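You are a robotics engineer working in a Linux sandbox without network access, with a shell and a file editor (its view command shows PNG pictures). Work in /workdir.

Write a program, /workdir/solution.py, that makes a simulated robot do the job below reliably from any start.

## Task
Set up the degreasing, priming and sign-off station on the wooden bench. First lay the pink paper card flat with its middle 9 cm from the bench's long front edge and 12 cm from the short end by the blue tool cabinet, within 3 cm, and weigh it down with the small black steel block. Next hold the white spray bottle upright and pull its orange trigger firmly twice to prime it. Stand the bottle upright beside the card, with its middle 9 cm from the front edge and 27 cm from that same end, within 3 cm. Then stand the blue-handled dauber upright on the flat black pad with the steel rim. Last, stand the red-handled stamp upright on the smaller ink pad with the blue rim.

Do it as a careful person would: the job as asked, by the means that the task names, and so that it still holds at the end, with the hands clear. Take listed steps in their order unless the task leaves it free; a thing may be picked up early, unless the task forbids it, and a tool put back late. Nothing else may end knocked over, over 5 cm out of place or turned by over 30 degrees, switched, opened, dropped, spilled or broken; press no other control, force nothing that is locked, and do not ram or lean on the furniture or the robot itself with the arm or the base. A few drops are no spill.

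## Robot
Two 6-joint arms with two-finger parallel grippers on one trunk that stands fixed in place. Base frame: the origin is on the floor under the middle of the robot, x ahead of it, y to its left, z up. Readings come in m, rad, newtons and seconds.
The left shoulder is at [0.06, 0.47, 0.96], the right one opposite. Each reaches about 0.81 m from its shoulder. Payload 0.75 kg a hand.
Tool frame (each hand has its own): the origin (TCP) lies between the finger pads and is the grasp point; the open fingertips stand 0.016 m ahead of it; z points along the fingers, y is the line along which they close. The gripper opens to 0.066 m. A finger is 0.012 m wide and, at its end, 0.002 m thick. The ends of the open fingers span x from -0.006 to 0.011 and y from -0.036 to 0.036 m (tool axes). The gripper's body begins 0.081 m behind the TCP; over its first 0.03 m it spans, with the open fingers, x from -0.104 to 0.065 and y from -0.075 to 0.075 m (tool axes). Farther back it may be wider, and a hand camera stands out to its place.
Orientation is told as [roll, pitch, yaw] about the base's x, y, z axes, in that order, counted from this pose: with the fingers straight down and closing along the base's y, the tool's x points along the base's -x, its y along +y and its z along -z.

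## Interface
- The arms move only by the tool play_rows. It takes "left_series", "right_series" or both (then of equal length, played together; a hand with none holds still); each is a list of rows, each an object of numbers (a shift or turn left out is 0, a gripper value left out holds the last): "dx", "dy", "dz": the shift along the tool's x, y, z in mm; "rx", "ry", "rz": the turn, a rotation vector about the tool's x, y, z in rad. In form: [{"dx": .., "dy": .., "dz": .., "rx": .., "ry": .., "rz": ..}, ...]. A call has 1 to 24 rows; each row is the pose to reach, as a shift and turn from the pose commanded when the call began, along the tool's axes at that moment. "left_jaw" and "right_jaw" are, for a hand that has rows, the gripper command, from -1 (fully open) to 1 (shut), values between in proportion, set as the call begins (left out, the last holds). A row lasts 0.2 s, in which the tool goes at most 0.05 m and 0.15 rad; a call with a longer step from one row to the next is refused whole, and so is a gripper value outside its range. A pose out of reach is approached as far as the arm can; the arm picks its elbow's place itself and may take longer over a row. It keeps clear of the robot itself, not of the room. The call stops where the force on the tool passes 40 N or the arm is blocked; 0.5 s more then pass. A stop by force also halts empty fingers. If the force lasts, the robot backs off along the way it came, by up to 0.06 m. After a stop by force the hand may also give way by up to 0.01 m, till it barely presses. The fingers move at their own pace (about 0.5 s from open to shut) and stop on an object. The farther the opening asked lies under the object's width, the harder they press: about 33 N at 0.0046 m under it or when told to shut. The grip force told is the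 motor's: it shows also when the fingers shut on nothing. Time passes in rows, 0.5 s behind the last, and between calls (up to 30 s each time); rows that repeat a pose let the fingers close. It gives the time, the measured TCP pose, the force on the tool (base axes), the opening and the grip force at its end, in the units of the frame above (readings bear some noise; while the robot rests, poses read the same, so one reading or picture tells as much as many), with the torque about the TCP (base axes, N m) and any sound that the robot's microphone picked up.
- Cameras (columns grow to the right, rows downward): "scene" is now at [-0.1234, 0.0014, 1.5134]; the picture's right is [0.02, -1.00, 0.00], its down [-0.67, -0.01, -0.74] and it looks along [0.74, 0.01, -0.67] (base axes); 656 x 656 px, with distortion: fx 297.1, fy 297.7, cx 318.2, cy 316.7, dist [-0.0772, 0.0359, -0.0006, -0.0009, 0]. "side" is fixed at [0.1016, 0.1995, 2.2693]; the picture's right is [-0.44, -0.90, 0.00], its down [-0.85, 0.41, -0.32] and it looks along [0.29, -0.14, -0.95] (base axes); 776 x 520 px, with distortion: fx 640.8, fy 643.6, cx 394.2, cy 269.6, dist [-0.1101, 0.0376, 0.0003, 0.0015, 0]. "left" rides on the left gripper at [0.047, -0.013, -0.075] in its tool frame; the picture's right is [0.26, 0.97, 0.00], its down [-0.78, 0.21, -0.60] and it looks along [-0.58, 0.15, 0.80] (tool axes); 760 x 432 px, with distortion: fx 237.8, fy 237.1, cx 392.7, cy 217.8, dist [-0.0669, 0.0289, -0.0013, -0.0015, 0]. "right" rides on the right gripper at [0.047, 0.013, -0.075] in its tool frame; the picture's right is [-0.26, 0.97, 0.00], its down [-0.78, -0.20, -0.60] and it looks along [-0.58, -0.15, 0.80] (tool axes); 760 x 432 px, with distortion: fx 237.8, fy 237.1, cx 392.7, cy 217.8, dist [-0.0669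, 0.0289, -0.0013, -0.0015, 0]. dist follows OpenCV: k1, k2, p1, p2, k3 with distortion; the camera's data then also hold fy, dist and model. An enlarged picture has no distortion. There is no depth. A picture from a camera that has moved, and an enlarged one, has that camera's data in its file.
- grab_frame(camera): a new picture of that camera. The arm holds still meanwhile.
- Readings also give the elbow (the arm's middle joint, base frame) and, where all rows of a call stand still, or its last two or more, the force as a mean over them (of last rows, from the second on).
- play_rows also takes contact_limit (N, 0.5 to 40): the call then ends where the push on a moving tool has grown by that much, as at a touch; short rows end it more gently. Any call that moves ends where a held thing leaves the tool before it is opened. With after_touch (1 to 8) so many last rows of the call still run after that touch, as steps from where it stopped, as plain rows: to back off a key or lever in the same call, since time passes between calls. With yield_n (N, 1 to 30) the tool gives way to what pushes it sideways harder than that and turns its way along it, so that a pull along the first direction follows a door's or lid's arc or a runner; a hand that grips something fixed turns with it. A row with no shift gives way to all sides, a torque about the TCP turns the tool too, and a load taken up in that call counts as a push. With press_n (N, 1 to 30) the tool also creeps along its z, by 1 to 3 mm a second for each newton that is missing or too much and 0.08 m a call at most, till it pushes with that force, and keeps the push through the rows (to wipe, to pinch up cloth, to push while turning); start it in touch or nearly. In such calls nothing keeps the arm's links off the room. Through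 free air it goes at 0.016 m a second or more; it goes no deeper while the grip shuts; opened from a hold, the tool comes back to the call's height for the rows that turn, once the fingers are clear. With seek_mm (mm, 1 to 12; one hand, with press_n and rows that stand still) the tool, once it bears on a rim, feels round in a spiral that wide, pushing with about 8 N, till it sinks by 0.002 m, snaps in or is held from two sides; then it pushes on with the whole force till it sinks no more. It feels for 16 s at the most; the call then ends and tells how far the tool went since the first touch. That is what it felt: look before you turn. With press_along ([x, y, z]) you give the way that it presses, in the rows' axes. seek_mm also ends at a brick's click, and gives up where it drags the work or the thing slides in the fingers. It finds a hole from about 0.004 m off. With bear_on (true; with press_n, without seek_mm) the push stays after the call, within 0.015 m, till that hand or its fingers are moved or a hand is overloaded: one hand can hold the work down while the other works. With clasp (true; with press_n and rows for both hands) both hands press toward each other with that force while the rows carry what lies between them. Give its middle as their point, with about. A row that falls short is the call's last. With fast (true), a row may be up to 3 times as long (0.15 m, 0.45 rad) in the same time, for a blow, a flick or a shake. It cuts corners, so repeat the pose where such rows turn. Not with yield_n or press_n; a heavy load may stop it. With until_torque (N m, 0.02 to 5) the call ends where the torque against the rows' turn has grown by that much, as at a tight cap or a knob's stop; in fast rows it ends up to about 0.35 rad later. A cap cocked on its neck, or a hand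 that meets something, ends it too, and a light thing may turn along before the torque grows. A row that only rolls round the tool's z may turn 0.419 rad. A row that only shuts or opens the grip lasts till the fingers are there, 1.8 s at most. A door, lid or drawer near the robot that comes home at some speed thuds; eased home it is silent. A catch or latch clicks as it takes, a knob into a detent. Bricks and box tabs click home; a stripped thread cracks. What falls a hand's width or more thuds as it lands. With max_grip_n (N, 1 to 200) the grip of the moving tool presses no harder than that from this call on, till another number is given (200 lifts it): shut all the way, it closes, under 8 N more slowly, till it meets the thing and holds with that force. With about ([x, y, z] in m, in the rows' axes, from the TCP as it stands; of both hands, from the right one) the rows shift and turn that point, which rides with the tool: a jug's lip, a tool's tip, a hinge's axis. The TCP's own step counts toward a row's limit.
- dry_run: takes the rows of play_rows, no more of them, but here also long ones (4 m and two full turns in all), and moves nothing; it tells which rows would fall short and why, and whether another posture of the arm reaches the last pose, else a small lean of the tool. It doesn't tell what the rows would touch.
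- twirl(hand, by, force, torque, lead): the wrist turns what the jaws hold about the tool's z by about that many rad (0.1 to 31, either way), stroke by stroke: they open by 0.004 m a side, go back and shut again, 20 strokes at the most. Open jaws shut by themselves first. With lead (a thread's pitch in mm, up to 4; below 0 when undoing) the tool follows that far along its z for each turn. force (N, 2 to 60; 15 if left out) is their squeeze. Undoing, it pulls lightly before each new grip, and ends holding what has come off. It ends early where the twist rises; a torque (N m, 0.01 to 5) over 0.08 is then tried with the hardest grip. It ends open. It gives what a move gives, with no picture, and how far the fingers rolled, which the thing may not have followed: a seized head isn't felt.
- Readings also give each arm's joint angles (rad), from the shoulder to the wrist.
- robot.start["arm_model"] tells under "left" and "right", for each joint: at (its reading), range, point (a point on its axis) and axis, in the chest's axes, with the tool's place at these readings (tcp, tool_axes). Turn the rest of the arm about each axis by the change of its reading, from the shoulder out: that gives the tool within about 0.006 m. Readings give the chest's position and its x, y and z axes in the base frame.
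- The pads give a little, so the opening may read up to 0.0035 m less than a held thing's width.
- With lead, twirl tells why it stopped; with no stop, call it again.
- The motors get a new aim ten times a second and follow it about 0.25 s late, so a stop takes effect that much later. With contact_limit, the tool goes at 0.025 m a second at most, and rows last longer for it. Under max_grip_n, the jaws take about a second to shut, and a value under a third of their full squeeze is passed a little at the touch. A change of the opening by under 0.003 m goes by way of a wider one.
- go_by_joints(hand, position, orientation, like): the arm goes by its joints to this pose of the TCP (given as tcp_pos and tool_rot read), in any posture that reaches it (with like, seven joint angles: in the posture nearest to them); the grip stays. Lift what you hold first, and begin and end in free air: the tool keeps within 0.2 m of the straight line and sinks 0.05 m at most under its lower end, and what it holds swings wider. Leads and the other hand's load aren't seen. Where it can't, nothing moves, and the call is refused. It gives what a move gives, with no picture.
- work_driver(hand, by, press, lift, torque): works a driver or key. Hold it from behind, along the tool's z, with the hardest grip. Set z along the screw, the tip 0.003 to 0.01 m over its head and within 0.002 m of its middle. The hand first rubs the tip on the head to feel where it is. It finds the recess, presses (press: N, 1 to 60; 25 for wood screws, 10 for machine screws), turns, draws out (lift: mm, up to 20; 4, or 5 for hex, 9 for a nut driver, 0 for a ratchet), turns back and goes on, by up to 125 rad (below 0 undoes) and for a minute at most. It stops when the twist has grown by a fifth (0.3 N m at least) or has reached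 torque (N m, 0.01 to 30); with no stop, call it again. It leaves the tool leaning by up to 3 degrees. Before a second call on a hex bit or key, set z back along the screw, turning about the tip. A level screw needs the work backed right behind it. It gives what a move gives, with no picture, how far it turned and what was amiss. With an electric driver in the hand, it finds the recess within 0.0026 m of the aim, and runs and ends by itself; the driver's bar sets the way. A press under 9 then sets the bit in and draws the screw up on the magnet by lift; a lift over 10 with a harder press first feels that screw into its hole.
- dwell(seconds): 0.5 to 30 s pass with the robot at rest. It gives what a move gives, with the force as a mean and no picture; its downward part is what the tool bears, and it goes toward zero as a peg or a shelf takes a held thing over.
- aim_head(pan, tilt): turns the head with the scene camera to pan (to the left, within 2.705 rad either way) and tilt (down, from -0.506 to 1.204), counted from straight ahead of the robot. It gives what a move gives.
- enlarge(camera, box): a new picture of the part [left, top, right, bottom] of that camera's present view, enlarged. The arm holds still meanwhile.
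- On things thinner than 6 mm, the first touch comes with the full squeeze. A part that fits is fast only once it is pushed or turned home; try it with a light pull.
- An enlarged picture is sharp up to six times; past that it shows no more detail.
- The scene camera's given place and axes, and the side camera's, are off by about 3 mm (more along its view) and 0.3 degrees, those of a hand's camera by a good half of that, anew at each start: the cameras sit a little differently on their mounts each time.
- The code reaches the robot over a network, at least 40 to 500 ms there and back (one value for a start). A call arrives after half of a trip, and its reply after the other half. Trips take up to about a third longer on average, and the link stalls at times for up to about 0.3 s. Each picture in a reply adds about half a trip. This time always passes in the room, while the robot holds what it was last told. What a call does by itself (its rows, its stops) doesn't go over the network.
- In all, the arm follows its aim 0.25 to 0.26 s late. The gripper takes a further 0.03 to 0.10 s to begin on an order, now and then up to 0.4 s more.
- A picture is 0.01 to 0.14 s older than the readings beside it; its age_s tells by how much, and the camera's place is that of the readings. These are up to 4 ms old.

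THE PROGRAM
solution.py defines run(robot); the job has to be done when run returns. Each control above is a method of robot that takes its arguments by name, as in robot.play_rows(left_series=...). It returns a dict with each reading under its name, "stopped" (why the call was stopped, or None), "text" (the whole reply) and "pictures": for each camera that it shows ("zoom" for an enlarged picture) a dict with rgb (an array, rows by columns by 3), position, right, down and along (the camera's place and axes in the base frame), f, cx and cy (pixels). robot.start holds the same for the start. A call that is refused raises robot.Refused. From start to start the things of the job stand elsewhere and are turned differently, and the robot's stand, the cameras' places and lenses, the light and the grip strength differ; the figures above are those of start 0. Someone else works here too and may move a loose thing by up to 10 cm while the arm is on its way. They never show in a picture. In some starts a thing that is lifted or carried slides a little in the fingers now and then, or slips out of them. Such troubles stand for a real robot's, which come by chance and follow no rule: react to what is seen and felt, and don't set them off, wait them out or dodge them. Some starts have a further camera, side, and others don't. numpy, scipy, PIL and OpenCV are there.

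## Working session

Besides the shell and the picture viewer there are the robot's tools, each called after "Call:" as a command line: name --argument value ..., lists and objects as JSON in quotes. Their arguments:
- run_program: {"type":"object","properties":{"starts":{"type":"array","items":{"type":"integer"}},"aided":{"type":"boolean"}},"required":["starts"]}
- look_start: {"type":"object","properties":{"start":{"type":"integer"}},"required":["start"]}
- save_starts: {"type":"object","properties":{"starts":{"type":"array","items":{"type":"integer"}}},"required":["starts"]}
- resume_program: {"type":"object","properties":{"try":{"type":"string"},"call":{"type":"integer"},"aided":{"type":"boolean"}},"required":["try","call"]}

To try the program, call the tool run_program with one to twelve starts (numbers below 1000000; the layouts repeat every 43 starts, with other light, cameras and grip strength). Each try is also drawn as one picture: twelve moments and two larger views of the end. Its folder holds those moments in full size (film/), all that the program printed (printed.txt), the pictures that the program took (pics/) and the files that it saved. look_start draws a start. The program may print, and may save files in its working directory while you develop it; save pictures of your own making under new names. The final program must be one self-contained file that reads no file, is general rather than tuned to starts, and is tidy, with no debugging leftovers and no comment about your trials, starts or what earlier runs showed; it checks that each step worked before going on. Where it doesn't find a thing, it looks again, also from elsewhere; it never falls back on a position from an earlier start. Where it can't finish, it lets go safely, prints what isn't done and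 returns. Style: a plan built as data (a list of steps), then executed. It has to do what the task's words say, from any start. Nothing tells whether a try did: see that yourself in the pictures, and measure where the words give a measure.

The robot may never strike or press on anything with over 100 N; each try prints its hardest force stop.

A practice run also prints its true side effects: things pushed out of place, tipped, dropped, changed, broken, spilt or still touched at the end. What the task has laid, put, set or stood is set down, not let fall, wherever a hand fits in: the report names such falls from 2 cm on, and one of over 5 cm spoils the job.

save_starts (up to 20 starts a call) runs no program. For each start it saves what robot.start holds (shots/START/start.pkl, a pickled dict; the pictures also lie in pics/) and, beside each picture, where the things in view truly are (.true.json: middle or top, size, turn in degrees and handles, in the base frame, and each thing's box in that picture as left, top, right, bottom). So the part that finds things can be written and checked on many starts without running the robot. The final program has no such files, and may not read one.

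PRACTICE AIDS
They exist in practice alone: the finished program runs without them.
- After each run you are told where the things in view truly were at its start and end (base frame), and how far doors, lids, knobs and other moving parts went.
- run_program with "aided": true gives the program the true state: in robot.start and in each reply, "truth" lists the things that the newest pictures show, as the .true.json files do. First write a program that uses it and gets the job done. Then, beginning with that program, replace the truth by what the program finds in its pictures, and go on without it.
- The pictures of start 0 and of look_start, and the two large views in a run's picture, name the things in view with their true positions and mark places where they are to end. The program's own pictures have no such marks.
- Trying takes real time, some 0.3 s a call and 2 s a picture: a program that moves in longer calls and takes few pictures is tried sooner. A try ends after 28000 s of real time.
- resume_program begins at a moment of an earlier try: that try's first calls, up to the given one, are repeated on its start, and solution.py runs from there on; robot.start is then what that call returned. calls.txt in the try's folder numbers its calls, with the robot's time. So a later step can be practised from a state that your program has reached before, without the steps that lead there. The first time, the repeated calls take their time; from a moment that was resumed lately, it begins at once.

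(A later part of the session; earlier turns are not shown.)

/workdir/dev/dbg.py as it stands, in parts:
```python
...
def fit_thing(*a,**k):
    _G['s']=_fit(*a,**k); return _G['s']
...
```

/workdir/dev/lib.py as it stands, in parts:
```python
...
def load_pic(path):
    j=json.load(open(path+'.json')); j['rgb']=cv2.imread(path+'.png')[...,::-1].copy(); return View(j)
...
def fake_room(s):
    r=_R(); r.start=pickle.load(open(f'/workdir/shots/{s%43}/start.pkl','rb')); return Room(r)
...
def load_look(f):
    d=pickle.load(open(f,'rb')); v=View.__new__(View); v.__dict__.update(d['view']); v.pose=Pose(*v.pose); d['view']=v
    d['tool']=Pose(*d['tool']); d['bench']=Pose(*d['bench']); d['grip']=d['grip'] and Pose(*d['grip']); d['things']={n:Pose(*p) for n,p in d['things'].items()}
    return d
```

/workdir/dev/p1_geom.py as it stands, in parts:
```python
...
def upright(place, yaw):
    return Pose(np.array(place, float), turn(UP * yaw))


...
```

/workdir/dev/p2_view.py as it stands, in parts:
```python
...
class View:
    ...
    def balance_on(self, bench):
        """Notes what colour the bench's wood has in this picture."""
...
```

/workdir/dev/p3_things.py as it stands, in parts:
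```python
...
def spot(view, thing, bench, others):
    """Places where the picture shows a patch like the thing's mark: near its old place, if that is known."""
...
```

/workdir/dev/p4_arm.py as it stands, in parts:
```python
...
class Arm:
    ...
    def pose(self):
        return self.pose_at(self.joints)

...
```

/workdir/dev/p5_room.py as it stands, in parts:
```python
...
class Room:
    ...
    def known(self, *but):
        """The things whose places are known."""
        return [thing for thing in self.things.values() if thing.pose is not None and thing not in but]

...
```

```bash
cd /workdir; cat runs/034_start164/printed.txt; grep -n "" runs/034_start164/trace.txt | awk -F'[][]' '$2>=104 && $2<=135' | cut -c1-230; ls runs/034_start164 runs/034_start164/pics | head -120
```

```text
Planning anew: the card is not where it was.
Planning anew: the card is not where it was.
Planning anew: the bottle is not where it was.
Planning anew: the bottle is not where it was.
All steps are done.
188:[104] play r 6  t 153.4 F [20.3, 7.1, 1.8] gap 0.0033 0.1  
189:[104]    at [ 477.4 -152.   240.4] miss [-0.1 -1.1 -0.3] [-0.1 -0.3 -0.2] dq [-2. -4.  5. -2. -2. -7.] lead [  2. -30.   2.  -8.  -0.   3.]
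190:[105] play r 2  t 154.4 F [-16.8, -4.6, -3.2] gap 0.0033 0.0  
191:[105]    at [ 479.7 -149.1  238.3] miss [ 0.8  1.3 -1. ] [-0.1  0.5  0.1] dq [ 2.  7. -7.  0.  0.  9.] lead [ 6.  6. -7.  2. -1.  3.]
192:[106]   trigger moved [-0.1 -0.  -0.5] z 29.7 [(1, None, [0.931, 1.204]), (None, -0.0, None)]
193:[107] play r 2  t 155.6 F [20.3, 4.6, 1.9] gap 0.0033 0.0  
194:[107]    at [ 475.8 -138.5  239. ] miss [-0.3 -0.6  1.3] [ 0.  -0.3 -0.1] dq [-1. -4.  2. -0. -1. -2.] lead [  7. -33.   7.   2.  -8.  -4.]
195:[108]   trigger moved [-0.4 -0.1 -0.5] z 29.2 [(1, None, [0.931, 1.204]), (None, -0.0, None)]
196:[109] play r 4  t 157.1 F [-13.6, -23.5, 0.5] gap 0.0033 0.0  {'heard': 'click'}
197:[109]    at [ 483.7 -103.2  235.1] miss [ 15.9 -19.5   6.1] [ 0.6 -0.5 -2.9] dq [-45. -12.   6.  10.  -5.  -5.] lead [ 52.  23. -15.  -7.  -2.  10.]
198:[110] play r 6  t 158.9 F [19.6, 6.5, 0.4] gap 0.0033 0.0  
199:[110]    at [ 477.5 -150.4  237.2] miss [-0.9  0.1 -1.1] [ 0.  -0.1  0.1] dq [ 1. -1.  7.  1. -0. -6.] lead [  0. -31.   0.  -9.   0.   2.]
200:[111] play r 3  t 160.1 F [0.6, 1.0, -7.9] gap 0.0033 0.1  
201:[111]    at [ 485.1 -185.5  241.4] miss [ 0.5 -0.5  0.4] [-0.1  0.2 -0. ] dq [-1.  1. -4. -2.  1.  7.] lead [  2. -31. -11.  -7.  -1.   4.]
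202:[112] play r 18  t 164.4 F [8.7, -2.3, 6.8] gap 0.0033 0.1  
203:[112]    at [ 268.5 -541.2  243.8] miss [ 0.7 -3.1 -0.6] [ 1.  -0.4  0.2] dq [-40.   3.   1.  30.  -5. -35.] lead [ 41. -17.   4. -38.   4.  30.]
204:[112] DONE True {'bottle': [89.0, 280.0]}
205:[112] STEP stand the bottle beside the card
206:[113] play l 7  t 166.4 F [3.1, -3.5, 9.5] gap 0.028 30.4  
207:[113]    at [468.4 -63.4 196.4] miss [-2.1  1.2  6.6] [-0.9  0.  -0.4] dq [-1. -9.  3.  9. 12. -0.] lead [ -0.  18.  17.   1.  -2. -11.]
208:[114] play l 1 {'left_jaw': -0.36} t 167.4 F [0.7, -2.1, 4.4] gap 0.0449 0.0  
209:[115] play l 6  t 169.2 F [16.4, -14.7, -2.3] gap 0.0449 0.1  
210:[115]    at [460.4 -17.6 185.5] miss [-2.2  1.9 -0.8] [-0.1  0.2  0. ] dq [-0. -8. 18.  9.  3. -9.] lead [ -2. -29.   2.   1.   7.  -2.]
211:[116]   head bottle gone (0.9, 0.66) moved [0. 0.] 0 true [-15.7  32.7]
212:[116]   search bottle head [ 516.8 -110.2  900. ] true (array([ 481., -102., 1035.]), 0)
213:[116] choose bottle right head 19 tilt 90 top True turn -10 goal [ 90.1 256.    0. ] lift 24.0 1.0
214:[117] play l 22  t 176.8 F [8.4, 1.7, 8.4] gap 0.0449 0.0  
215:[117]    at [273.5 541.  235.2] miss [ 0.1  3.8 -4.3] [-1.2  0.3  0.3] dq [-42.   7.   9.  29.  -4. -29.] lead [ 40. -14.  -7. -38.  12.  28.]
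216:[118] play r 1 {'right_jaw': -0.67} t 177.8 F [6.5, -3.9, 8.1] gap 0.0549 0.1  
217:[119] play r 15  t 181.4 F [0.8, -0.1, 6.0] gap 0.0549 0.1  
218:[120] play r 15  t 185.1 F [0.0, 1.9, 5.8] gap 0.0549 0.1  
219:[120]    at [ 397.2 -148.2  193.4] miss [-1.5  2.8  2.4] [-0.2 -0.7  0.2] dq [ 7.  3. -5. -5.  9. -6.] lead [  2.  12.   7. -11.  -5.   4.]
220:[121] look right  fix [-0.6 -0.1  1. ] [0.8 0.2 0. ] err [-3. -6.  4. 17.  6. 36. -4. -3. -0.] cam 11.2 0.5
221:[122]   head bottle gone (0.84, 0.56) moved [0. 0.] 0 true [35.8 -8.2]
222:[122]   search bottle head [ 524.7 -106.2  900. ] true (array([ 481., -102., 1035.]), 0)
223:[122]   hand bottle seen (0.65, 0.59) moved [-8.7 21.8] -70 true [35.  17.6]
224:[122] TROUBLE the bottle is not where it was
225:[122] STEP stand the bottle beside the card
226:[122] choose bottle right head 95 tilt 90 top True turn 10 goal [ 89.9 284.    0. ] lift 24.0 1.0
227:[123] play r 19  t 193.8 F [-11.5, -7.6, -2.1] gap 0.0549 0.0  
228:[124] play r 18  t 198.0 F [-15.1, -3.7, -2.9] gap 0.0549 0.1  
229:[125] play r 19  t 202.4 F [-19.1, -4.0, -1.0] gap 0.0549 0.0  
230:[125]    at [ 521.6 -148.1  190.4] miss [-0.1  1.  -0.6] [-0.2  0.7  0. ] dq [ 2.  1. -1. -2. -2. 12.] lead [ -3.   8.  -6.   6.   2. -11.]
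231:[126] look right  fix [ 0.1 -0.1 -1.4] [-0.2 -0.4  0. ] err [-3. -5.  3. 13.  5. 30. -5. -3. -1.] cam 11.2 0.3
232:[127]   head bottle gone (0.97, 0.6) moved [0. 0.] 0 true [36.  17.6]
233:[127]   search bottle head [ 469.2 -100.4  900. ] true (array([ 480., -102., 1035.]), 0)
234:[127]   hand bottle seen (0.75, 0.62) moved [-3.9 -2.3] 14 true [-14.7  -0.6]
235:[127] TROUBLE the bottle is not where it was
236:[127] STEP stand the dauber on the primer pad
237:[127] choose dauber left head 86 tilt 30 top True turn -97 goal [105.6 488.6  19. ] lift 26.0 1.7
238:[128] play r 21  t 211.3 F [-1.1, -1.3, 4.9] gap 0.0549 0.0  
239:[128]    at [ 265.6 -540.2  239.9] miss [-1.9 -1.4 -3.9] [ 0.9 -0.1  0.5] dq [-31.  -6.  17.  25.  -8. -33.] lead [ 34.  14.  -7. -29.  10.  22.]
240:[129] play l 1 {'left_jaw': -0.52} t 212.2 F [3.9, -1.6, 2.3] gap 0.0498 0.3  
241:[130] play l 18  t 216.5 F [-13.8, 7.7, -8.1] gap 0.0498 0.2  
242:[130]    at [433.4 378.7 169.8] miss [  0.8 -13.2   3.6] [ 0.3 -1.9 -0.4] dq [ 37.   5. -16. -14.   1.  34.] lead [  8.  14. -13. -20.   7.  -6.]
243:[131] look left  fix [-1.5 -4.5  1.1] [-0.   0.6 -0.1] err [  2.   5.  -2.  27.  27. -60.   0.  -2.  -1.] cam -12.3 1.6
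244:[131]   hand dauber seen (0.61, 1.0) moved [-2.  -1.7] 0 true [-5.2 -6.4]
245:[132] play l 7  t 220.2 F [15.2, -7.6, 2.2] gap 0.0498 0.1  
246:[132]    at [433.9 422.8 107.6] miss [ 1.1 -0.2 -1.4] [ 0.2  0.2 -0.6] dq [ 1.  4. -0. -3. -4. -7.] lead [  1. -21.   3. -16.   3.   1.]
247:[133] look left  fix [-0.2 -1.   0.8] [ 0.   0.1 -0.1] err [  4.   4.  -2.  26.  29. -61.   1.  -2.  -1.] cam -12.3 1.3
248:[133]   hand dauber seen (0.75, 1.0) moved [1.  0.4] -1 true [-4.1 -6.1]
249:[134] play l 3  t 222.9 F [9.4, -5.0, 4.0] gap 0.0498 0.1  
250:[134]    at [434.6 440.5  82.4] miss [-0.1  0.7  2. ] [-0.1 -0.2  0.4] dq [-2. -3. -3.  1.  4.  3.] lead [  3.  -7.   6. -17.  -1.   7.]
251:[135] look left  fix [ 0.1 -0.1  0.4] [-0. -0. -0.] err [  4.   4.  -2.  26.  29. -61.   1.  -2.  -0.] cam -12.3 1.2
252:[135]   hand dauber seen (0.89, 1.0) moved [-0.5 -0.7] -1 true [-4.6 -6.8]
runs/034_start164:
calls.txt
film
film.png
look011.pkl
look013.pkl
look015.pkl
look017.pkl
look021.pkl
look023.pkl
look025.pkl
look030.pkl
look033.pkl
look035.pkl
look037.pkl
look040.pkl
look042.pkl
look044.pkl
look048.pkl
look050.pkl
look053.pkl
look057.pkl
look059.pkl
look061.pkl
look065.pkl
look067.pkl
look069.pkl
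look074.pkl
look080.pkl
look082.pkl
look086.pkl
look088.pkl
look095.pkl
look097.pkl
look121.pkl
look126.pkl
look131.pkl
look133.pkl
look135.pkl
look139.pkl
look141.pkl
look143.pkl
look145.pkl
look147.pkl
look149.pkl
look154.pkl
look158.pkl
look160.pkl
look162.pkl
look166.pkl
look169.pkl
look171.pkl
look176.pkl
pics
printed.txt
solution.py
trace.txt

runs/034_start164/pics:
000_left.json
000_left.png
000_right.json
000_right.png
000_scene.json
000_scene.png
000_side.json
000_side.png
004_zoom.json
004_zoom.png
005_zoom.json
005_zoom.png
006_zoom.json
006_zoom.png
007_zoom.json
007_zoom.png
008_zoom.json
008_zoom.png
011_right.json
011_right.png
014_right.json
014_right.png
016_right.json
016_right.png
019_right.json
019_right.png
021_right.json
021_right.png
026_right.json
026_right.png
029_right.json
029_right.png
031_right.json
031_right.png
037_right.json
037_right.png
041_right.json
041_right.png
043_right.json
043_right.png
046_right.json
046_right.png
047_zoom.json
047_zoom.png
049_right.json
049_right.png
052_right.json
052_right.png
054_right.json
054_right.png
059_right.json
059_right.png
061_right.json
061_right.png
065_right.json
065_right.png
070_right.json
070_right.png
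073_right.json
073_right.png
075_right.json
```

```bash
cd /workdir; cat runs/034_start159/printed.txt; grep -n -E "TROUBLE|STEP|DONE|choose|slid|left the tool" runs/034_start159/trace.txt | cut -c1-220
```

```text
Setback: the stamp slipped out of the hand.
Setback: the right arm was stopped: stopped in row 1 (right hand): the held thing left the tool; the commanded pose is now the measured one.
All steps are done.
5:[7] STEP lay the card at its place
6:[7] choose card right head 130 tilt 30 top False turn 0 goal [ 90. 120.   0.] lift 0.0 0.3
41:[26] DONE True {'card': [92.0, 118.0]}
42:[26] STEP weigh the card down with the block
43:[26] choose block right head 0 tilt 0 top False turn 9 goal [ 91.5 118.    1. ] lift 26.0 0.6
63:[37]   slid 0.0 z 25.9 true (26.0, 0, array([ 2.1, -0.7]))
67:[39]   slid 0.0 z 28.1 true (28.0, 0, array([ 2. , -1.2]))
71:[41]   slid 0.0 z 27.0 true (27.0, 0, array([ 1.6, -0.6]))
81:[46] DONE True {'card': [92.0, 118.0], 'block': [92.0, 117.0]}
82:[46] STEP hold the bottle upright and pull its trigger twice
83:[46] choose bottle left head -89 tilt 90 top True turn 10 goal [ 89.8 278.    0. ] lift 24.0 0.4
143:[84] DONE True {'bottle': [92.0, 280.0]}
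144:[84] STEP stand the bottle beside the card
151:[88] DONE True {'bottle': [88.0, 286.0]}
152:[88] STEP stand the dauber on the primer pad
153:[88] choose dauber left head -69 tilt 15 top True turn -12 goal [ 36.9 498.4  19. ] lift 26.0 0.9
173:[99]   slid 0.0 z 43.7 true (43.0, 1, array([ 0.2, -1.3]))
177:[101]   slid 0.0 z 46.2 true (46.0, 0, array([ 0.2, -2.5]))
181:[103]   slid 0.0 z 43.9 true (44.0, 0, array([ 0.5, -1.5]))
185:[105]   slid 0.0 z 45.1 true (45.0, 0, array([ 0.1, -1.4]))
195:[110] DONE True {'dauber': [37.0, 499.0], 'primer pad': [37.0, 498.0]}
196:[110] STEP stand the stamp on the ink pad
197:[110] choose stamp right head -16 tilt 52 top True turn 19 goal [279.5 167.3  13. ] lift 26.0 1.6
218:[122] TROUBLE the stamp slipped out of the hand
219:[123] play r 6  t 217.0 F [2.6, 1.7, 2.5] gap 0.0001 25.6 stopped in row 1 (right hand): the held thing left the tool; the commanded pose is now the measured one {'stopped in row 1 (right hand)': 'the held thing left
221:[123] TROUBLE the right arm was stopped: stopped in row 1 (right hand): the held thing left the tool; the commanded pose is now the measured one
228:[130] STEP stand the stamp on the ink pad
229:[130] choose stamp right head -1 tilt 52 top True turn 5 goal [282.1 173.7  13. ] lift 26.0 1.0
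250:[142]   slid 0.0 z 40.2 true (40.0, 1, array([-1.2, -1.2]))
254:[144]   slid 0.0 z 39.8 true (39.0, 1, array([-0.8, -1.7]))
258:[146]   slid 0.0 z 35.1 true (34.0, 1, array([-2.3, -1.5]))
262:[148]   slid 0.0 z 27.3 true (36.0, 1, array([-3. , -0.4]))
274:[154] DONE True {'stamp': [286.0, 174.0], 'ink pad': [288.0, 167.0]}
```

```bash
cd /workdir; sed -n 196,232p runs/034_start159/trace.txt | cut -c1-260; echo; grep -n -i -E "stamp" runs/034_start159/calls.txt | head; ls runs/034_start164/pics | tr '\n' ' '; sed -n 112,135p runs/034_start164/calls.txt | cut -c1-160; sed -n 150,187p runs/034_start164/trace.txt | cut -c1-220
```

```text
[110] STEP stand the stamp on the ink pad
[110] choose stamp right head -16 tilt 52 top True turn 19 goal [279.5 167.3  13. ] lift 26.0 1.6
[111] play l 14  t 195.7 F [9.1, 1.2, 8.7] gap 0.0395 0.0  
[111]    at [275.5 532.8 245.9] miss [-0.5 -3.1  1.1] [-0.8 -1.1 -0.8] dq [-11. -12.   6.  26.  -8. -16.] lead [  2.  -6.   3. -11.   8.   1.]
[112] play r 1 {'right_jaw': -0.64} t 197.2 F [0.3, -1.8, -4.0] gap 0.054 0.0  
[113] play r 14  t 201.0 F [-10.7, -2.9, -6.1] gap 0.054 0.1  
[114] play r 13  t 204.5 F [-10.1, -6.7, -1.0] gap 0.054 0.1  
[114]    at [ 499.6 -296.3  138.1] miss [-1.4  2.  -0.6] [-0.2 -0.3 -0.1] dq [  9.   1.   4. -14.   5.  19.] lead [  2.   9.  -7.  -7.  -9. -10.]
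[115] look right  fix [ 1.2 -0.3 -0.6] [ 0.3 -0.2 -0.4] err [ 20.   2.  10. -84.  20. -16.   4.   6.   0.] cam 13.6 0.6
[115]   hand stamp seen (0.81, 1.0) moved [-1.7  1.2] -1 true [-0.4 -0.5]
[116] play r 6  t 208.0 F [-11.7, -5.8, -0.3] gap 0.054 0.0  
[116]    at [ 550.2 -309.6   99.1] miss [0.7 0.8 1. ] [0.4 0.1 0.4] dq [ -3.  -2.  -2.  11.  -9. -13.] lead [ -1.  12.  -9. -19.   0.  12.]
[117] look right  fix [ 0.7 -0.4  0.5] [ 0.1 -0.1 -0.1] err [ 20.   2.   8. -83.  21. -15.   5.   6.   0.] cam 13.6 0.5
[117]   hand stamp seen (0.86, 1.0) moved [0.7 0. ] 1 true [ 0.3 -0.5]
[118] play r 3  t 210.7 F [-12.4, -4.4, -0.3] gap 0.054 0.0  
[118]    at [ 575.8 -318.5   77.4] miss [ 0.7 -0.4 -0.4] [ 0.1 -0.1 -0.3] dq [-0.  3. -3. -3.  3.  7.] lead [ -1.   8.  -7. -16.  -3.   4.]
[119] look right  fix [ 0.3 -0.4  0.2] [ 0. -0. -0.] err [ 19.   2.   8. -83.  21. -15.   5.   6.   0.] cam 13.6 0.4
[119]   hand stamp seen (0.9, 1.0) moved [0. 0.] 1 true [ 0.3 -0.5]
[120] play r 2  t 213.0 F [-13.4, -4.6, 1.9] gap 0.054 0.0  
[120]    at [ 591.  -323.    64.9] miss [ 0.  -0.4 -0. ] [-0.6  0.2  0. ] dq [  1.   2.  -3.   2.   7. -10.] lead [ -2.   6.  -3. -18. -11.   5.]
[121] play r 1 {'right_jaw': 1.0} t 214.2 F [-6.7, -2.5, 2.1] gap 0.026 33.1  
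[122] play r 4  t 215.9 F [0.7, -0.7, -8.6] gap 0.0001 25.5  
[122] TROUBLE the stamp slipped out of the hand
[123] play r 6  t 217.0 F [2.6, 1.7, 2.5] gap 0.0001 25.6 stopped in row 1 (right hand): the held thing left the tool; the commanded pose is now the measured one {'stopped in row 1 (right hand)': 'the held thing left the tool; the commanded pose is now the mea
[123]    at [ 590.8 -324.2  107.8] miss [ 45.9 -12.1 -34.9] [ 0.3 -0.2 -0.1] dq [ -81.  144.  -76.  -40. -104.   22.] lead [-0.  0. -0. -0. -0. -0.]
[123] TROUBLE the right arm was stopped: stopped in row 1 (right hand): the held thing left the tool; the commanded pose is now the measured one
[124] play r 6  t 219.2 F [14.2, 6.6, -0.1] gap 0.0001 25.7  
[124]    at [ 544.3 -312.9  144.8] miss [-0.5 -0.7  0.4] [-0.1  0.1  0.1] dq [-1. -2.  0.  4.  2. -8.] lead [  4. -26.   8.   1.   2.   3.]
[125] play r 14  t 222.9 F [11.6, 1.2, 2.8] gap 0.0001 25.7  
[126] play r 13  t 226.3 F [8.0, -1.2, 5.8] gap 0.0001 26.1  
[126]    at [ 275.4 -530.5  246.2] miss [-1.4 -1.2  1.5] [ 0.3  0.  -0.1] dq [-14.  -0.  -6.   8.   8. -10.] lead [ 12. -10.   9.  -9.   2.  22.]
[130]   head stamp seen (0.81, 0.95) moved [ 7.9 -0.5] -9 true [ 3.5 -2.8]
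[130] STEP stand the stamp on the ink pad
[130] choose stamp right head -1 tilt 52 top True turn 5 goal [282.1 173.7  13. ] lift 26.0 1.0
[131] play r 1 {'right_jaw': -0.64} t 232.2 F [8.6, -0.6, 6.6] gap 0.0539 0.0  
[132] play r 14  t 235.9 F [-0.3, -0.9, 6.3] gap 0.0539 0.0  
[133] play r 14  t 239.6 F [0.6, 0.1, 5.7] gap 0.0539 0.0  

000_left.json 000_left.png 000_right.json 000_right.png 000_scene.json 000_scene.png 000_side.json 000_side.png 004_zoom.json 004_zoom.png 005_zoom.json 005_zoom.png 006_zoom.json 006_zoom.png 007_zoom.json 007_zoom.png 008_zoom.json 008_zoom.png 011_right.json 011_right.png 014_right.json 014_right.png 016_right.json 016_right.png 019_right.json 019_right.png 021_right.json 021_right.png 026_right.json 026_right.png 029_right.json 029_right.png 031_right.json 031_right.png 037_right.json 037_right.png 041_right.json 041_right.png 043_right.json 043_right.png 046_right.json 046_right.png 047_zoom.json 047_zoom.png 049_right.json 049_right.png 052_right.json 052_right.png 054_right.json 054_right.png 059_right.json 059_right.png 061_right.json 061_right.png 065_right.json 065_right.png 070_right.json 070_right.png 073_right.json 073_right.png 075_right.json 075_right.png 080_right.json 080_right.png 082_right.json 082_right.png 084_right.json 084_right.png 090_right.json 090_right.png 095_left.json 095_left.png 098_left.json 098_left.png 100_left.json 100_left.png 101_zoom.json 101_zoom.png 103_zoom.json 103_zoom.png 104_left.json 104_left.png 107_left.json 107_left.png 115_right.json 115_right.png 118_right.json 118_right.png 121_right.json 121_right.png 123_right.json 123_right.png 128_right.json 128_right.png 130_right.json 130_right.png 139_zoom.json 139_zoom.png 145_right.json 145_right.png 146_zoom.json 146_zoom.png 151_right.json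 151_right.png 152_zoom.json 152_zoom.png 157_left.json 157_left.png 159_left.json 159_left.png 162_left.json 162_left.png 166_left.json 166_left.png 168_left.json 168_left.png 170_left.json 170_left.png 173_left.json 173_left.png 175_left.json 175_left.png 177_left.json 177_left.png 183_left.json 183_left.png 188_right.json 188_right.png 190_right.json 190_right.png 192_right.json 192_right.png 196_right.json 196_right.png 197_zoom.json 197_zoom.png 199_right.json 199_right.png 202_right.json 202_right.png 207_right.json 207_right.png 209_zoom.json 209_zoom.png 210_zoom.json 210_zoom.png 211_zoom.json 211_zoom.png 212_zoom.json 212_zoom.png 112 164.4 s play_rows
113 166.4 s play_rows
114 167.4 s play_rows
115 169.2 s play_rows
116 169.2 s enlarge
117 176.8 s play_rows
118 177.8 s play_rows
119 181.4 s play_rows
120 185.1 s play_rows
121 185.2 s grab_frame
122 185.8 s enlarge
123 193.8 s play_rows
124 198.0 s play_rows
125 202.4 s play_rows
126 202.5 s grab_frame
127 203.0 s enlarge
128 211.3 s play_rows
129 212.2 s play_rows
130 216.5 s play_rows
131 216.6 s grab_frame
132 220.2 s play_rows
133 220.3 s grab_frame
134 222.9 s play_rows
135 223.0 s grab_frame
[79]    at [466.4 107.8 168.4] miss [-12.1 -13.8  -4.8] [ 0.7  1.6 -2. ] dq [ 33.  10.  -8. -24.  12.  37.] lead [ 10.  20. -18.   6. -13.   3.]
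[80] look left  fix [-3.1 -2.   0.2] [-0.8 -1.9 -2.4] err [  1.   1.  -3.  25.  26. -58.   1.   1.  -4.] cam -12.3 1.2
[81] play l 8  t 127.4 F [-13.5, 4.5, 0.8] gap 0.0551 0.0  
[81]    at [465.4 115.3 185.4] miss [ 1.6 -2.2 -1.4] [ 0.1 -0.1  0.1] dq [ 4.  8. -8.  0. -6. -0.] lead [  0.  12. -10.   5.   0.   3.]
[82] look left  fix [-1.1 -0.4 -0.5] [ 0.1 -0.3 -0.3] err [  1.  -0.  -5.  20.  29. -59.   1.   1.  -5.] cam -12.3 0.6
[83]   hand bottle seen (0.58, 0.64) moved [0. 0.] 2 true [-8.6  2.6]
[84] play l 6  t 130.2 F [-13.7, 10.0, -0.8] gap 0.0551 0.1  
[84]    at [458.8  51.6 190.6] miss [ 0.4 -0.  -0.4] [-0.3  0.2 -0.2] dq [-1.  5. -2.  5.  6. -1.] lead [  8.   7.  -8.   1. -14.   4.]
[86] look left  fix [ 0.3  0.  -0.1] [ 0.  -0.1  0. ] err [  1.  -0.  -5.  20.  28. -59.   1.   1.  -5.] cam -12.0 0.4
[86]   hand bottle seen (0.57, 0.62) moved [ 0.7 -0.1] 4 true [-7.9  2.6]
[87] play l 3  t 132.3 F [-15.2, 11.2, -0.2] gap 0.0551 0.0  
[87]    at [458.4  18.4 191.1] miss [ 0.2 -0.1  0.1] [ 0.2  0.2 -0. ] dq [-0.  0. -2. -4. -2.  8.] lead [  8.   7.  -5.   5. -12.  -4.]
[88] look left  fix [ 0.7  0.9 -0.2] [0.  0.2 0.2] err [  0.  -0.  -4.  22.  25. -58.   1.   2.  -5.] cam -12.3 0.4
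[88]   hand bottle seen (0.54, 0.53) moved [ 1.3 -0.1] -3 true [-6.6  2.5]
[89] play l 2  t 133.8 F [-15.9, 10.5, -0.3] gap 0.0551 0.1  
[89]    at [459.9  -2.5 190.5] miss [-0.6  0.  -0.5] [ 0.2 -0.2  0.1] dq [ 1. -3.  5. -0. -4. -5.] lead [  6.  10. -11.  -4.  -0.   2.]
[90] play l 1 {'left_jaw': 1.0} t 135.3 F [-1.1, 2.7, 2.1] gap 0.0288 33.2  
[91] play l 6  t 137.1 F [-13.6, 11.0, -11.9] gap 0.0288 33.2  
[91]    at [467.4  -7.9 209.6] miss [ 1.5 -1.1 -5. ] [0.2 0.2 0.1] dq [ 1.  9. -2.  1. -2. -3.] lead [  6. -21. -20.  12.  -1.   3.]
[92] play l 4  t 138.5 F [-19.0, 17.2, -9.2] gap 0.0288 33.5  
[92]    at [466.1 -62.  225.1] miss [-2.2  2.5 10.4] [-0.4 -0.7 -0.1] dq [ -2. -18.   1. -10.   2.   8.] lead [  7.  -3. -21.  31.  -4. -14.]
[93] play r 1 {'right_jaw': -1.0} t 139.9 F [-0.5, -1.8, 0.9] gap 0.0655 0.0  
[94] play r 18  t 144.2 F [-16.9, -4.2, -3.5] gap 0.0655 0.2  
[94]    at [ 480.3 -190.1  242.7] miss [-4.7 10.  -5.7] [-1.4  0.5  2.1] dq [ 24.  18. -24. -25.  12.  18.] lead [  8.   3.  -3.   5. -12.   3.]
[95] look right  fix [ 0.2 -0.4 -4.2] [-0.7 -0.2 -0.2] err [-4. -5.  8. 12.  4. 30. -4. -2.  1.] cam 11.2 0.5
[96] play r 3  t 146.0 F [16.6, 2.8, -0.5] gap 0.0655 0.0  
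[96]    at [ 479.1 -164.9  245.8] miss [-1.   0.6  0.7] [-0. -0.  0.] dq [ 2. -3.  2. -0. -1.  1.] lead [  6. -36.  11.   5. -11.  -6.]
[97] look right  fix [-0.3 -1.2 -0.1] [ 0.1 -0.2  0.1] err [-5. -5.  7. 13.  7. 28. -4. -3. -0.] cam 11.2 0.6
[97]   trigger moved [-2.8 -0.4 -2. ] z 32.4 [(1, None, [0.934, 1.206]), (None, -0.0, None)]
[98] play r 1 {'right_jaw': 0.88} t 147.9 F [15.4, 3.8, 0.8] gap 0.0033 0.1  
[99] play r 2  t 148.9 F [-18.0, -5.2, -3.8] gap 0.0033 0.0  
[99]    at [ 478.9 -151.4  240. ] miss [ 1.  -0.6 -1.6] [-0.2  0.3  0.1] dq [-2.  5. -5. -3.  4.  5.] lead [ 6.  4. -2. -3. -2. -3.]
[100]   trigger moved [ 0.4  0.1 -0.5] z 31.9 [(1, None, [0.934, 1.206]), (None, -0.0, None)]
[101] play r 2  t 150.0 F [20.0, 5.1, 1.0] gap 0.0033 0.0  
[101]    at [ 474.3 -138.3  241.4] miss [-1.2 -0.2  1.5] [ 0.4 -0.3  0. ] dq [ 0. -4.  6.  7.  1. -8.] lead [  6. -33.   8.  -0. -10.  -4.]
[102]   trigger moved [ 0.   0.  -0.5] z 31.4 [(1, None, [0.934, 1.206]), (None, -0.0, None)]
[103] play r 4  t 151.6 F [-12.6, -21.4, 0.3] gap 0.0033 0.1  {'heard': 'click'}
[103]    at [ 481.3 -101.9  238.9] miss [ 14.3 -17.9   7.7] [ 0.8 -0.3 -2.5] dq [-42. -10.  -0.  12.   0.   0.] lead [ 48.  19.  -8. -12. -11.   5.]
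```

```bash
cd /workdir; python3 - <<'E'
import cv2,numpy as np,pickle
ims=[cv2.imread(f'runs/034_start164/pics/{n}.png') for n in ('103_zoom','139_zoom','146_zoom','152_zoom')]
print([i.shape for i in ims])
ims=[cv2.resize(i,(700,int(700*i.shape[0]/i.shape[1]))) for i in ims]
cv2.imwrite('m.png',np.vstack([np.hstack(ims[:2]),np.hstack(ims[2:])]))
for n in (86,88,95,97,121,126):
    d=pickle.load(open(f'runs/034_start164/look{n:03d}.pkl','rb')); print(n,d['truth']['bottle'], d['things']['bottle'][0])
E
```

```text
[(656, 656, 3), (656, 656, 3), (656, 656, 3), (656, 656, 3)]
86 {'name': 'spray bottle', 'centre': [0.467, -0.01, 1.035], 'size': [0.111, 0.058, 0.27], 'yaw': 90.0, 'tilt': 0, 'foot_top_z': [0.9, 1.17]} [ 0.4584486  -0.00735556  0.9       ]
88 {'name': 'spray bottle', 'centre': [0.467, -0.01, 1.035], 'size': [0.111, 0.058, 0.27], 'yaw': 90.0, 'tilt': 0, 'foot_top_z': [0.9, 1.17]} [ 0.45914545 -0.00742192  0.9       ]
95 {'name': 'spray bottle', 'centre': [0.475, -0.071, 1.07], 'size': [0.111, 0.058, 0.27], 'yaw': 99.0, 'tilt': 1, 'foot_top_z': [0.934, 1.206]} [ 0.46890018 -0.06775967  0.93444307]
97 {'name': 'spray bottle', 'centre': [0.475, -0.071, 1.07], 'size': [0.111, 0.058, 0.27], 'yaw': 99.0, 'tilt': 1, 'foot_top_z': [0.934, 1.206]} [ 0.46890018 -0.06775967  0.93444307]
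121 {'name': 'spray bottle', 'centre': [0.481, -0.102, 1.035], 'size': [0.111, 0.058, 0.27], 'yaw': 97.0, 'tilt': 0, 'foot_top_z': [0.9, 1.17]} [ 0.5168053  -0.11022467  0.9       ]
126 {'name': 'spray bottle', 'centre': [0.48, -0.103, 1.035], 'size': [0.111, 0.058, 0.27], 'yaw': 96.0, 'tilt': 0, 'foot_top_z': [0.9, 1.17]} [ 0.5160127  -0.08439147  0.9       ]
```

View /workdir/m.png

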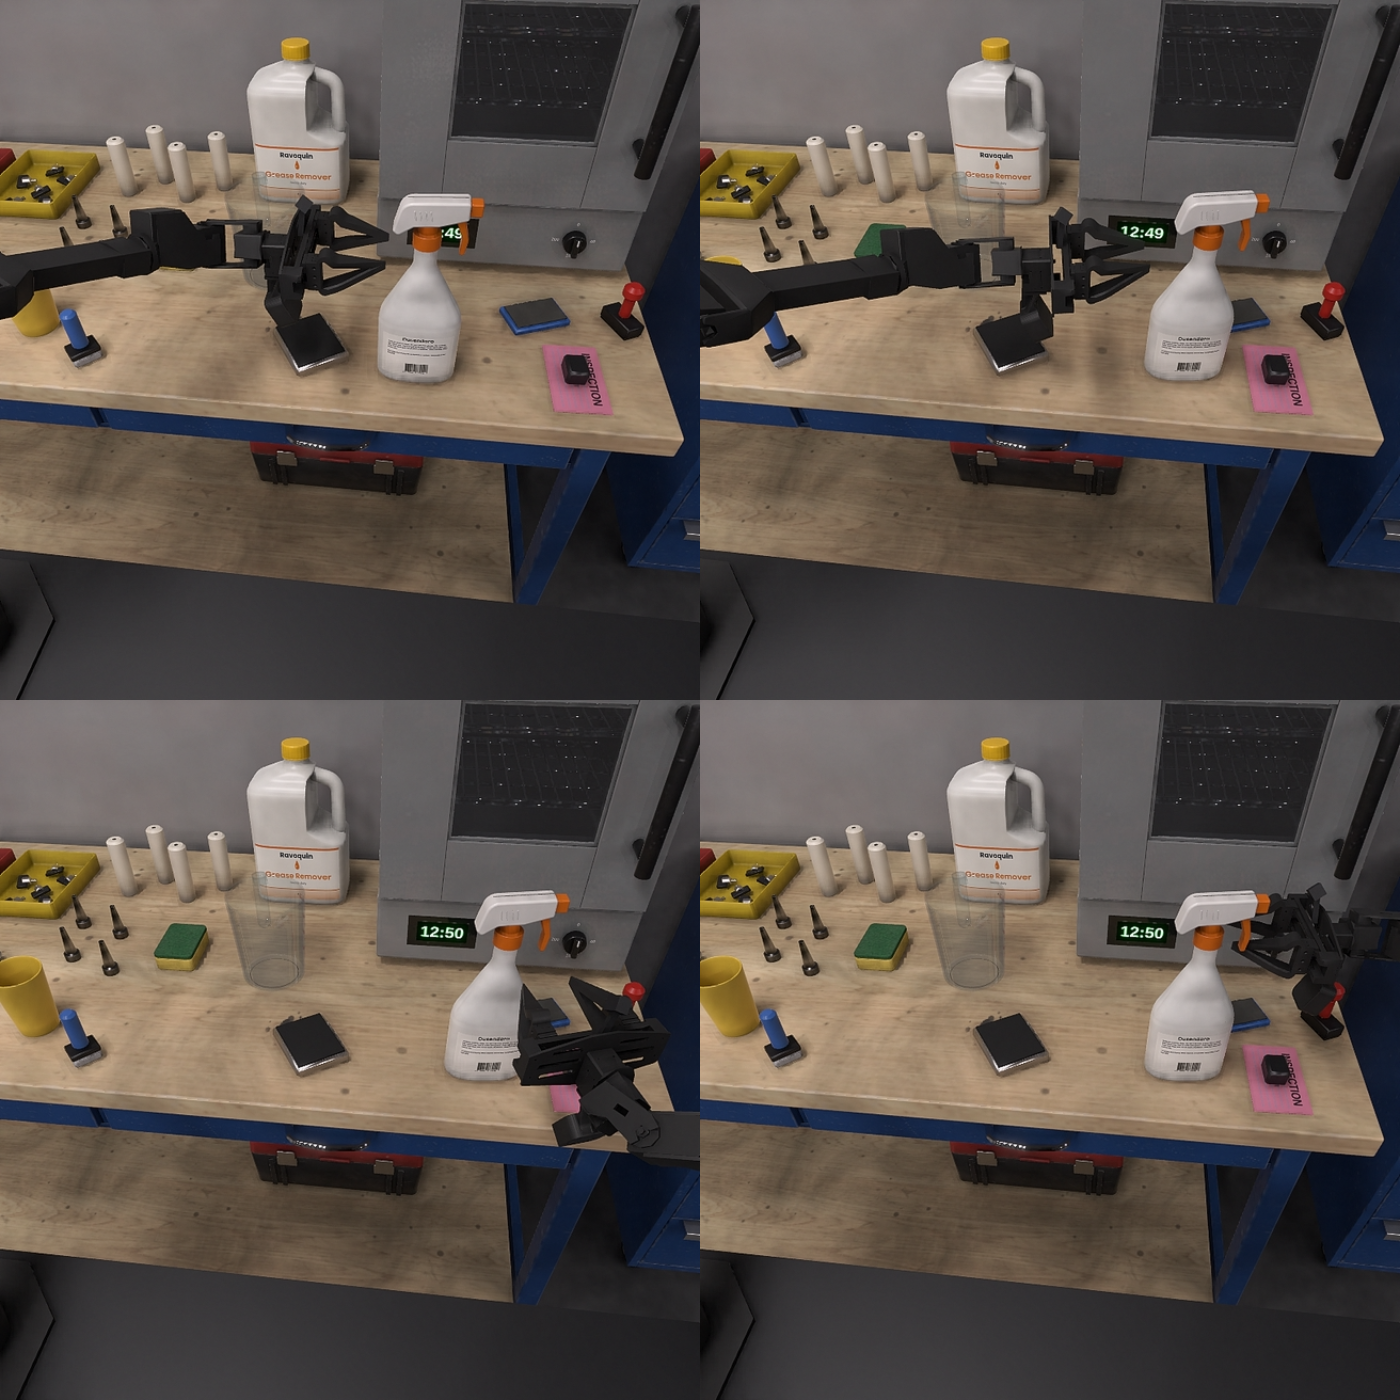

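```bash
cd /workdir; cat dev/lib.py; for r in runs/029_* runs/030_* runs/034_*; do echo "$r: $(awk '/STEP stand the bottle/{f=1} f&&/head bottle|search bottle/{print} /STEP stand the dauber/{f=0}' $r/trace.txt | cut -c1-90 | head -3| tr '\n' '|') $(grep -A30 'STEP stand the bottle' $r/trace.txt | grep -m1 DONE)"; done
```

```text
import glob,pickle,json,sys,time
for _f in sorted(glob.glob('/workdir/dev/p[0-9]_*.py')): exec(compile(open(_f).read(),_f,'exec'))
np.set_printoptions(suppress=True,linewidth=200,legacy="1.25")
def read_pose(r,h): return Pose(np.array(r[h+'_tcp_pos']),Rotation.from_euler('xyz',r[h+'_tool_rot']).as_matrix()@FINGERS_DOWN)

def load_pic(path):
    j=json.load(open(path+'.json')); j['rgb']=cv2.imread(path+'.png')[...,::-1].copy(); return View(j)
class _R: pass
def fake_room(s):
    r=_R(); r.start=pickle.load(open(f'/workdir/shots/{s%43}/start.pkl','rb')); return Room(r)
def overlay(v,th,pose,bench,size=220,others=()):
    s=Silhouette(v,th,pose,bench,others,slack=0.015)
    im=np.clip(s.colours[...,::-1]*300,0,255).astype(np.uint8).copy(); L=s.labels(pose)
    e=(L!=np.roll(L,1,0))|(L!=np.roll(L,1,1)); im[e]=(0,255,0); im[~s.seen]//=2; im=im[::-1,::-1]
    k=size/max(im.shape); im=cv2.resize(im,None,fx=k,fy=k); o=np.zeros((size,size,3),np.uint8); o[:im.shape[0],:im.shape[1]]=im[:size,:size]
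    return o
def load_look(f):
    d=pickle.load(open(f,'rb')); v=View.__new__(View); v.__dict__.update(d['view']); v.pose=Pose(*v.pose); d['view']=v
    d['tool']=Pose(*d['tool']); d['bench']=Pose(*d['bench']); d['grip']=d['grip'] and Pose(*d['grip']); d['things']={n:Pose(*p) for n,p in d['things'].items()}
    return d
runs/029_start124: [98]   head bottle seen (0.93, 0.7) moved [-1.3 -6. ] -2 true [4.5 7. ]| [98] DONE True {'bottle': [88.0, 272.0]}
runs/029_start127:  [146] DONE True {'bottle': [87.0, 281.0]}
runs/029_start143: [110]   head bottle seen (0.91, 0.7) moved [-1.  9.] -3 true [2.  6.2]| [110] DONE True {'bottle': [88.0, 288.0]}
runs/029_start144: [113]   head bottle seen (0.95, 0.73) moved [-0.9 -8.3] 0 true [-2.7  1.4]| 
runs/029_start145:  [97] DONE True {'bottle': [90.0, 276.0]}
runs/029_start146: [92]   head bottle seen (0.94, 0.71) moved [-3.5  6.8] 5 true [6.7 8.6]| 
runs/029_start147: [86]   head bottle seen (0.93, 0.67) moved [-3.1 13.6] 1 true [-0.6  6.7]| 
runs/029_start34:  [87] DONE True {'bottle': [92.0, 279.0]}
runs/030_start137: [119]   head bottle seen (0.94, 0.74) moved [ 3.1 -6.4] -1 true [-8.2  4.8]| 
runs/030_start138:  
runs/030_start146:  [94] DONE True {'bottle': [84.0, 271.0]}
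runs/030_start147: [95]   head bottle seen (0.92, 0.71) moved [  8.4 -10.2] -4 true [-0.7  5.8]|[116]   head bottle seen (0.99, 0.69) moved [-4.3 -6.8] -7 true [-2.4  6.2]| 
runs/030_start148: [88]   head bottle seen (0.94, 0.72) moved [-4.2  8. ] 2 true [5.8 4.9]| [88] DONE True {'bottle': [86.0, 287.0]}
runs/030_start149: [92]   head bottle seen (0.9, 0.58) moved [ 1.5 11.5] -4 true [1.9 0.1]| [92] DONE True {'bottle': [87.0, 287.0]}
runs/030_start150:  [168] DONE True {'bottle': [86.0, 282.0]}
runs/030_start151:  
runs/030_start152:  [92] DONE True {'bottle': [87.0, 279.0]}
runs/030_start153:  [118] DONE True {'bottle': [92.0, 275.0]}
runs/034_start154: [112]   head bottle seen (0.98, 0.62) moved [ -8.3 -17.1] -13 true [2.1 1.2]| 
runs/034_start155:  [118] DONE True {'bottle': [89.0, 272.0]}
runs/034_start156: [116]   head bottle seen (0.92, 0.63) moved [  5.9 -10.1] -3 true [-2.8  2.3]| [116] DONE True {'bottle': [86.0, 265.0]}
runs/034_start157: [87]   head bottle seen (0.91, 0.66) moved [  2.5 -14.4] 0 true [-2.9 -0.8]| [87] DONE True {'bottle': [90.0, 264.0]}
runs/034_start158: [94]   head bottle seen (0.93, 0.68) moved [ 3. -8.] 0 true [-2.9  5.7]| [94] DONE True {'bottle': [90.0, 268.0]}
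runs/034_start159: [88]   head bottle seen (0.92, 0.72) moved [-3.5  5. ] 1 true [-3.5  2.7]| [88] DONE True {'bottle': [88.0, 286.0]}
runs/034_start160:  
runs/034_start161:  [116] DONE True {'bottle': [86.0, 280.0]}
runs/034_start162:  [90] DONE True {'bottle': [92.0, 275.0]}
runs/034_start163:  [91] DONE True {'bottle': [94.0, 272.0]}
runs/034_start164: [116]   head bottle gone (0.9, 0.66) moved [0. 0.] 0 true [-15.7  32.7]|[116]   search bottle head [ 516.8 -110.2  900. ] true (array([ 481., -102., 1035.]), 0)|[122]   head bottle gone (0.84, 0.56) moved [0. 0.] 0 true [35.8 -8.2]| 
runs/034_start165: [98]   head bottle seen (0.93, 0.74) moved [ 4.2 -7.2] -1 true [-2.3 -0.2]| [98] DONE True {'bottle': [90.0, 268.0]}
```

```bash
cd /workdir; cat > dev/t33.py <<'E'
exec(open('/workdir/dev/lib.py').read())
run='runs/034_start164'
for pic,look in (('139_zoom',97),('146_zoom',121),('152_zoom',126)):
    d=load_look(f'{run}/look{look:03d}.pkl'); room=fake_room(164); room.bench=d['bench']
    for n,p in d['things'].items(): room.things[n].pose=p
    b=room.things['bottle']; b.pose=upright([*b.pose.p[:2],0.9],b.pose.yaw)
    v=load_pic(f'{run}/pics/{pic}'); v.balance_on(room.bench)
    others=room.known(b)
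    print(pic,'old',b.pose.p,np.degrees(b.pose.yaw))
    for place in spot(v,b,room.bench,others):
        g=upright([*place[:2],0.9],0); s=fit_thing(v,b,g,room.bench,others,any_turn=True)
        print('  ',place.round(3),s.pose.p.round(3),round(np.degrees(s.pose.yaw)),round(s.fit,2),round(s.in_view,2))
    s=fit_thing(v,b,upright([.478,-.1,.9],np.radians(-83)),room.bench,others); print('  true',s.pose.p.round(3),round(np.degrees(s.pose.yaw)),round(s.fit,2),round(s.in_view,2))
E
python3 dev/t33.py
```

```text
139_zoom old [ 0.46890018 -0.06775967  0.9       ] -82.14332032900349
   [ 0.457 -0.096  0.9  ] [ 0.471 -0.099  0.9  ] -81 0.9 0.66
   [ 0.546 -0.174  0.9  ] [ 0.517 -0.11   0.9  ] -11 0.99 0.56
   [ 0.487 -0.102  0.9  ] [ 0.471 -0.099  0.9  ] -81 0.9 0.66
   [ 0.459 -0.144  0.9  ] [ 0.471 -0.099  0.9  ] -82 0.9 0.66
  true [ 0.471 -0.099  0.9  ] -82 0.89 0.66
146_zoom old [ 0.5168053  -0.11022467  0.9       ] -10.931824271946423
   [ 0.457 -0.096  0.9  ] [ 0.471 -0.098  0.9  ] -81 0.89 0.66
   [ 0.546 -0.174  0.9  ] [ 0.522 -0.108  0.9  ] -10 0.99 0.56
   [ 0.487 -0.102  0.9  ] [ 0.472 -0.098  0.9  ] -84 0.9 0.66
   [ 0.459 -0.144  0.9  ] [ 0.47  -0.099  0.9  ] -80 0.9 0.66
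  true [ 0.472 -0.099  0.9  ] -83 0.9 0.66
152_zoom old [ 0.5160127  -0.08439147  0.9       ] -76.97104496829995
   [ 0.457 -0.096  0.9  ] [ 0.47  -0.099  0.9  ] -85 0.94 0.66
   [ 0.534 -0.171  0.9  ] [ 0.502 -0.11   0.9  ] -132 0.44 0.63
   [ 0.487 -0.102  0.9  ] [ 0.471 -0.098  0.9  ] -86 0.94 0.66
   [ 0.489 -0.15   0.9  ] [ 0.47  -0.099  0.9  ] -83 0.93 0.66
  true [ 0.47  -0.099  0.9  ] -85 0.94 0.66
```

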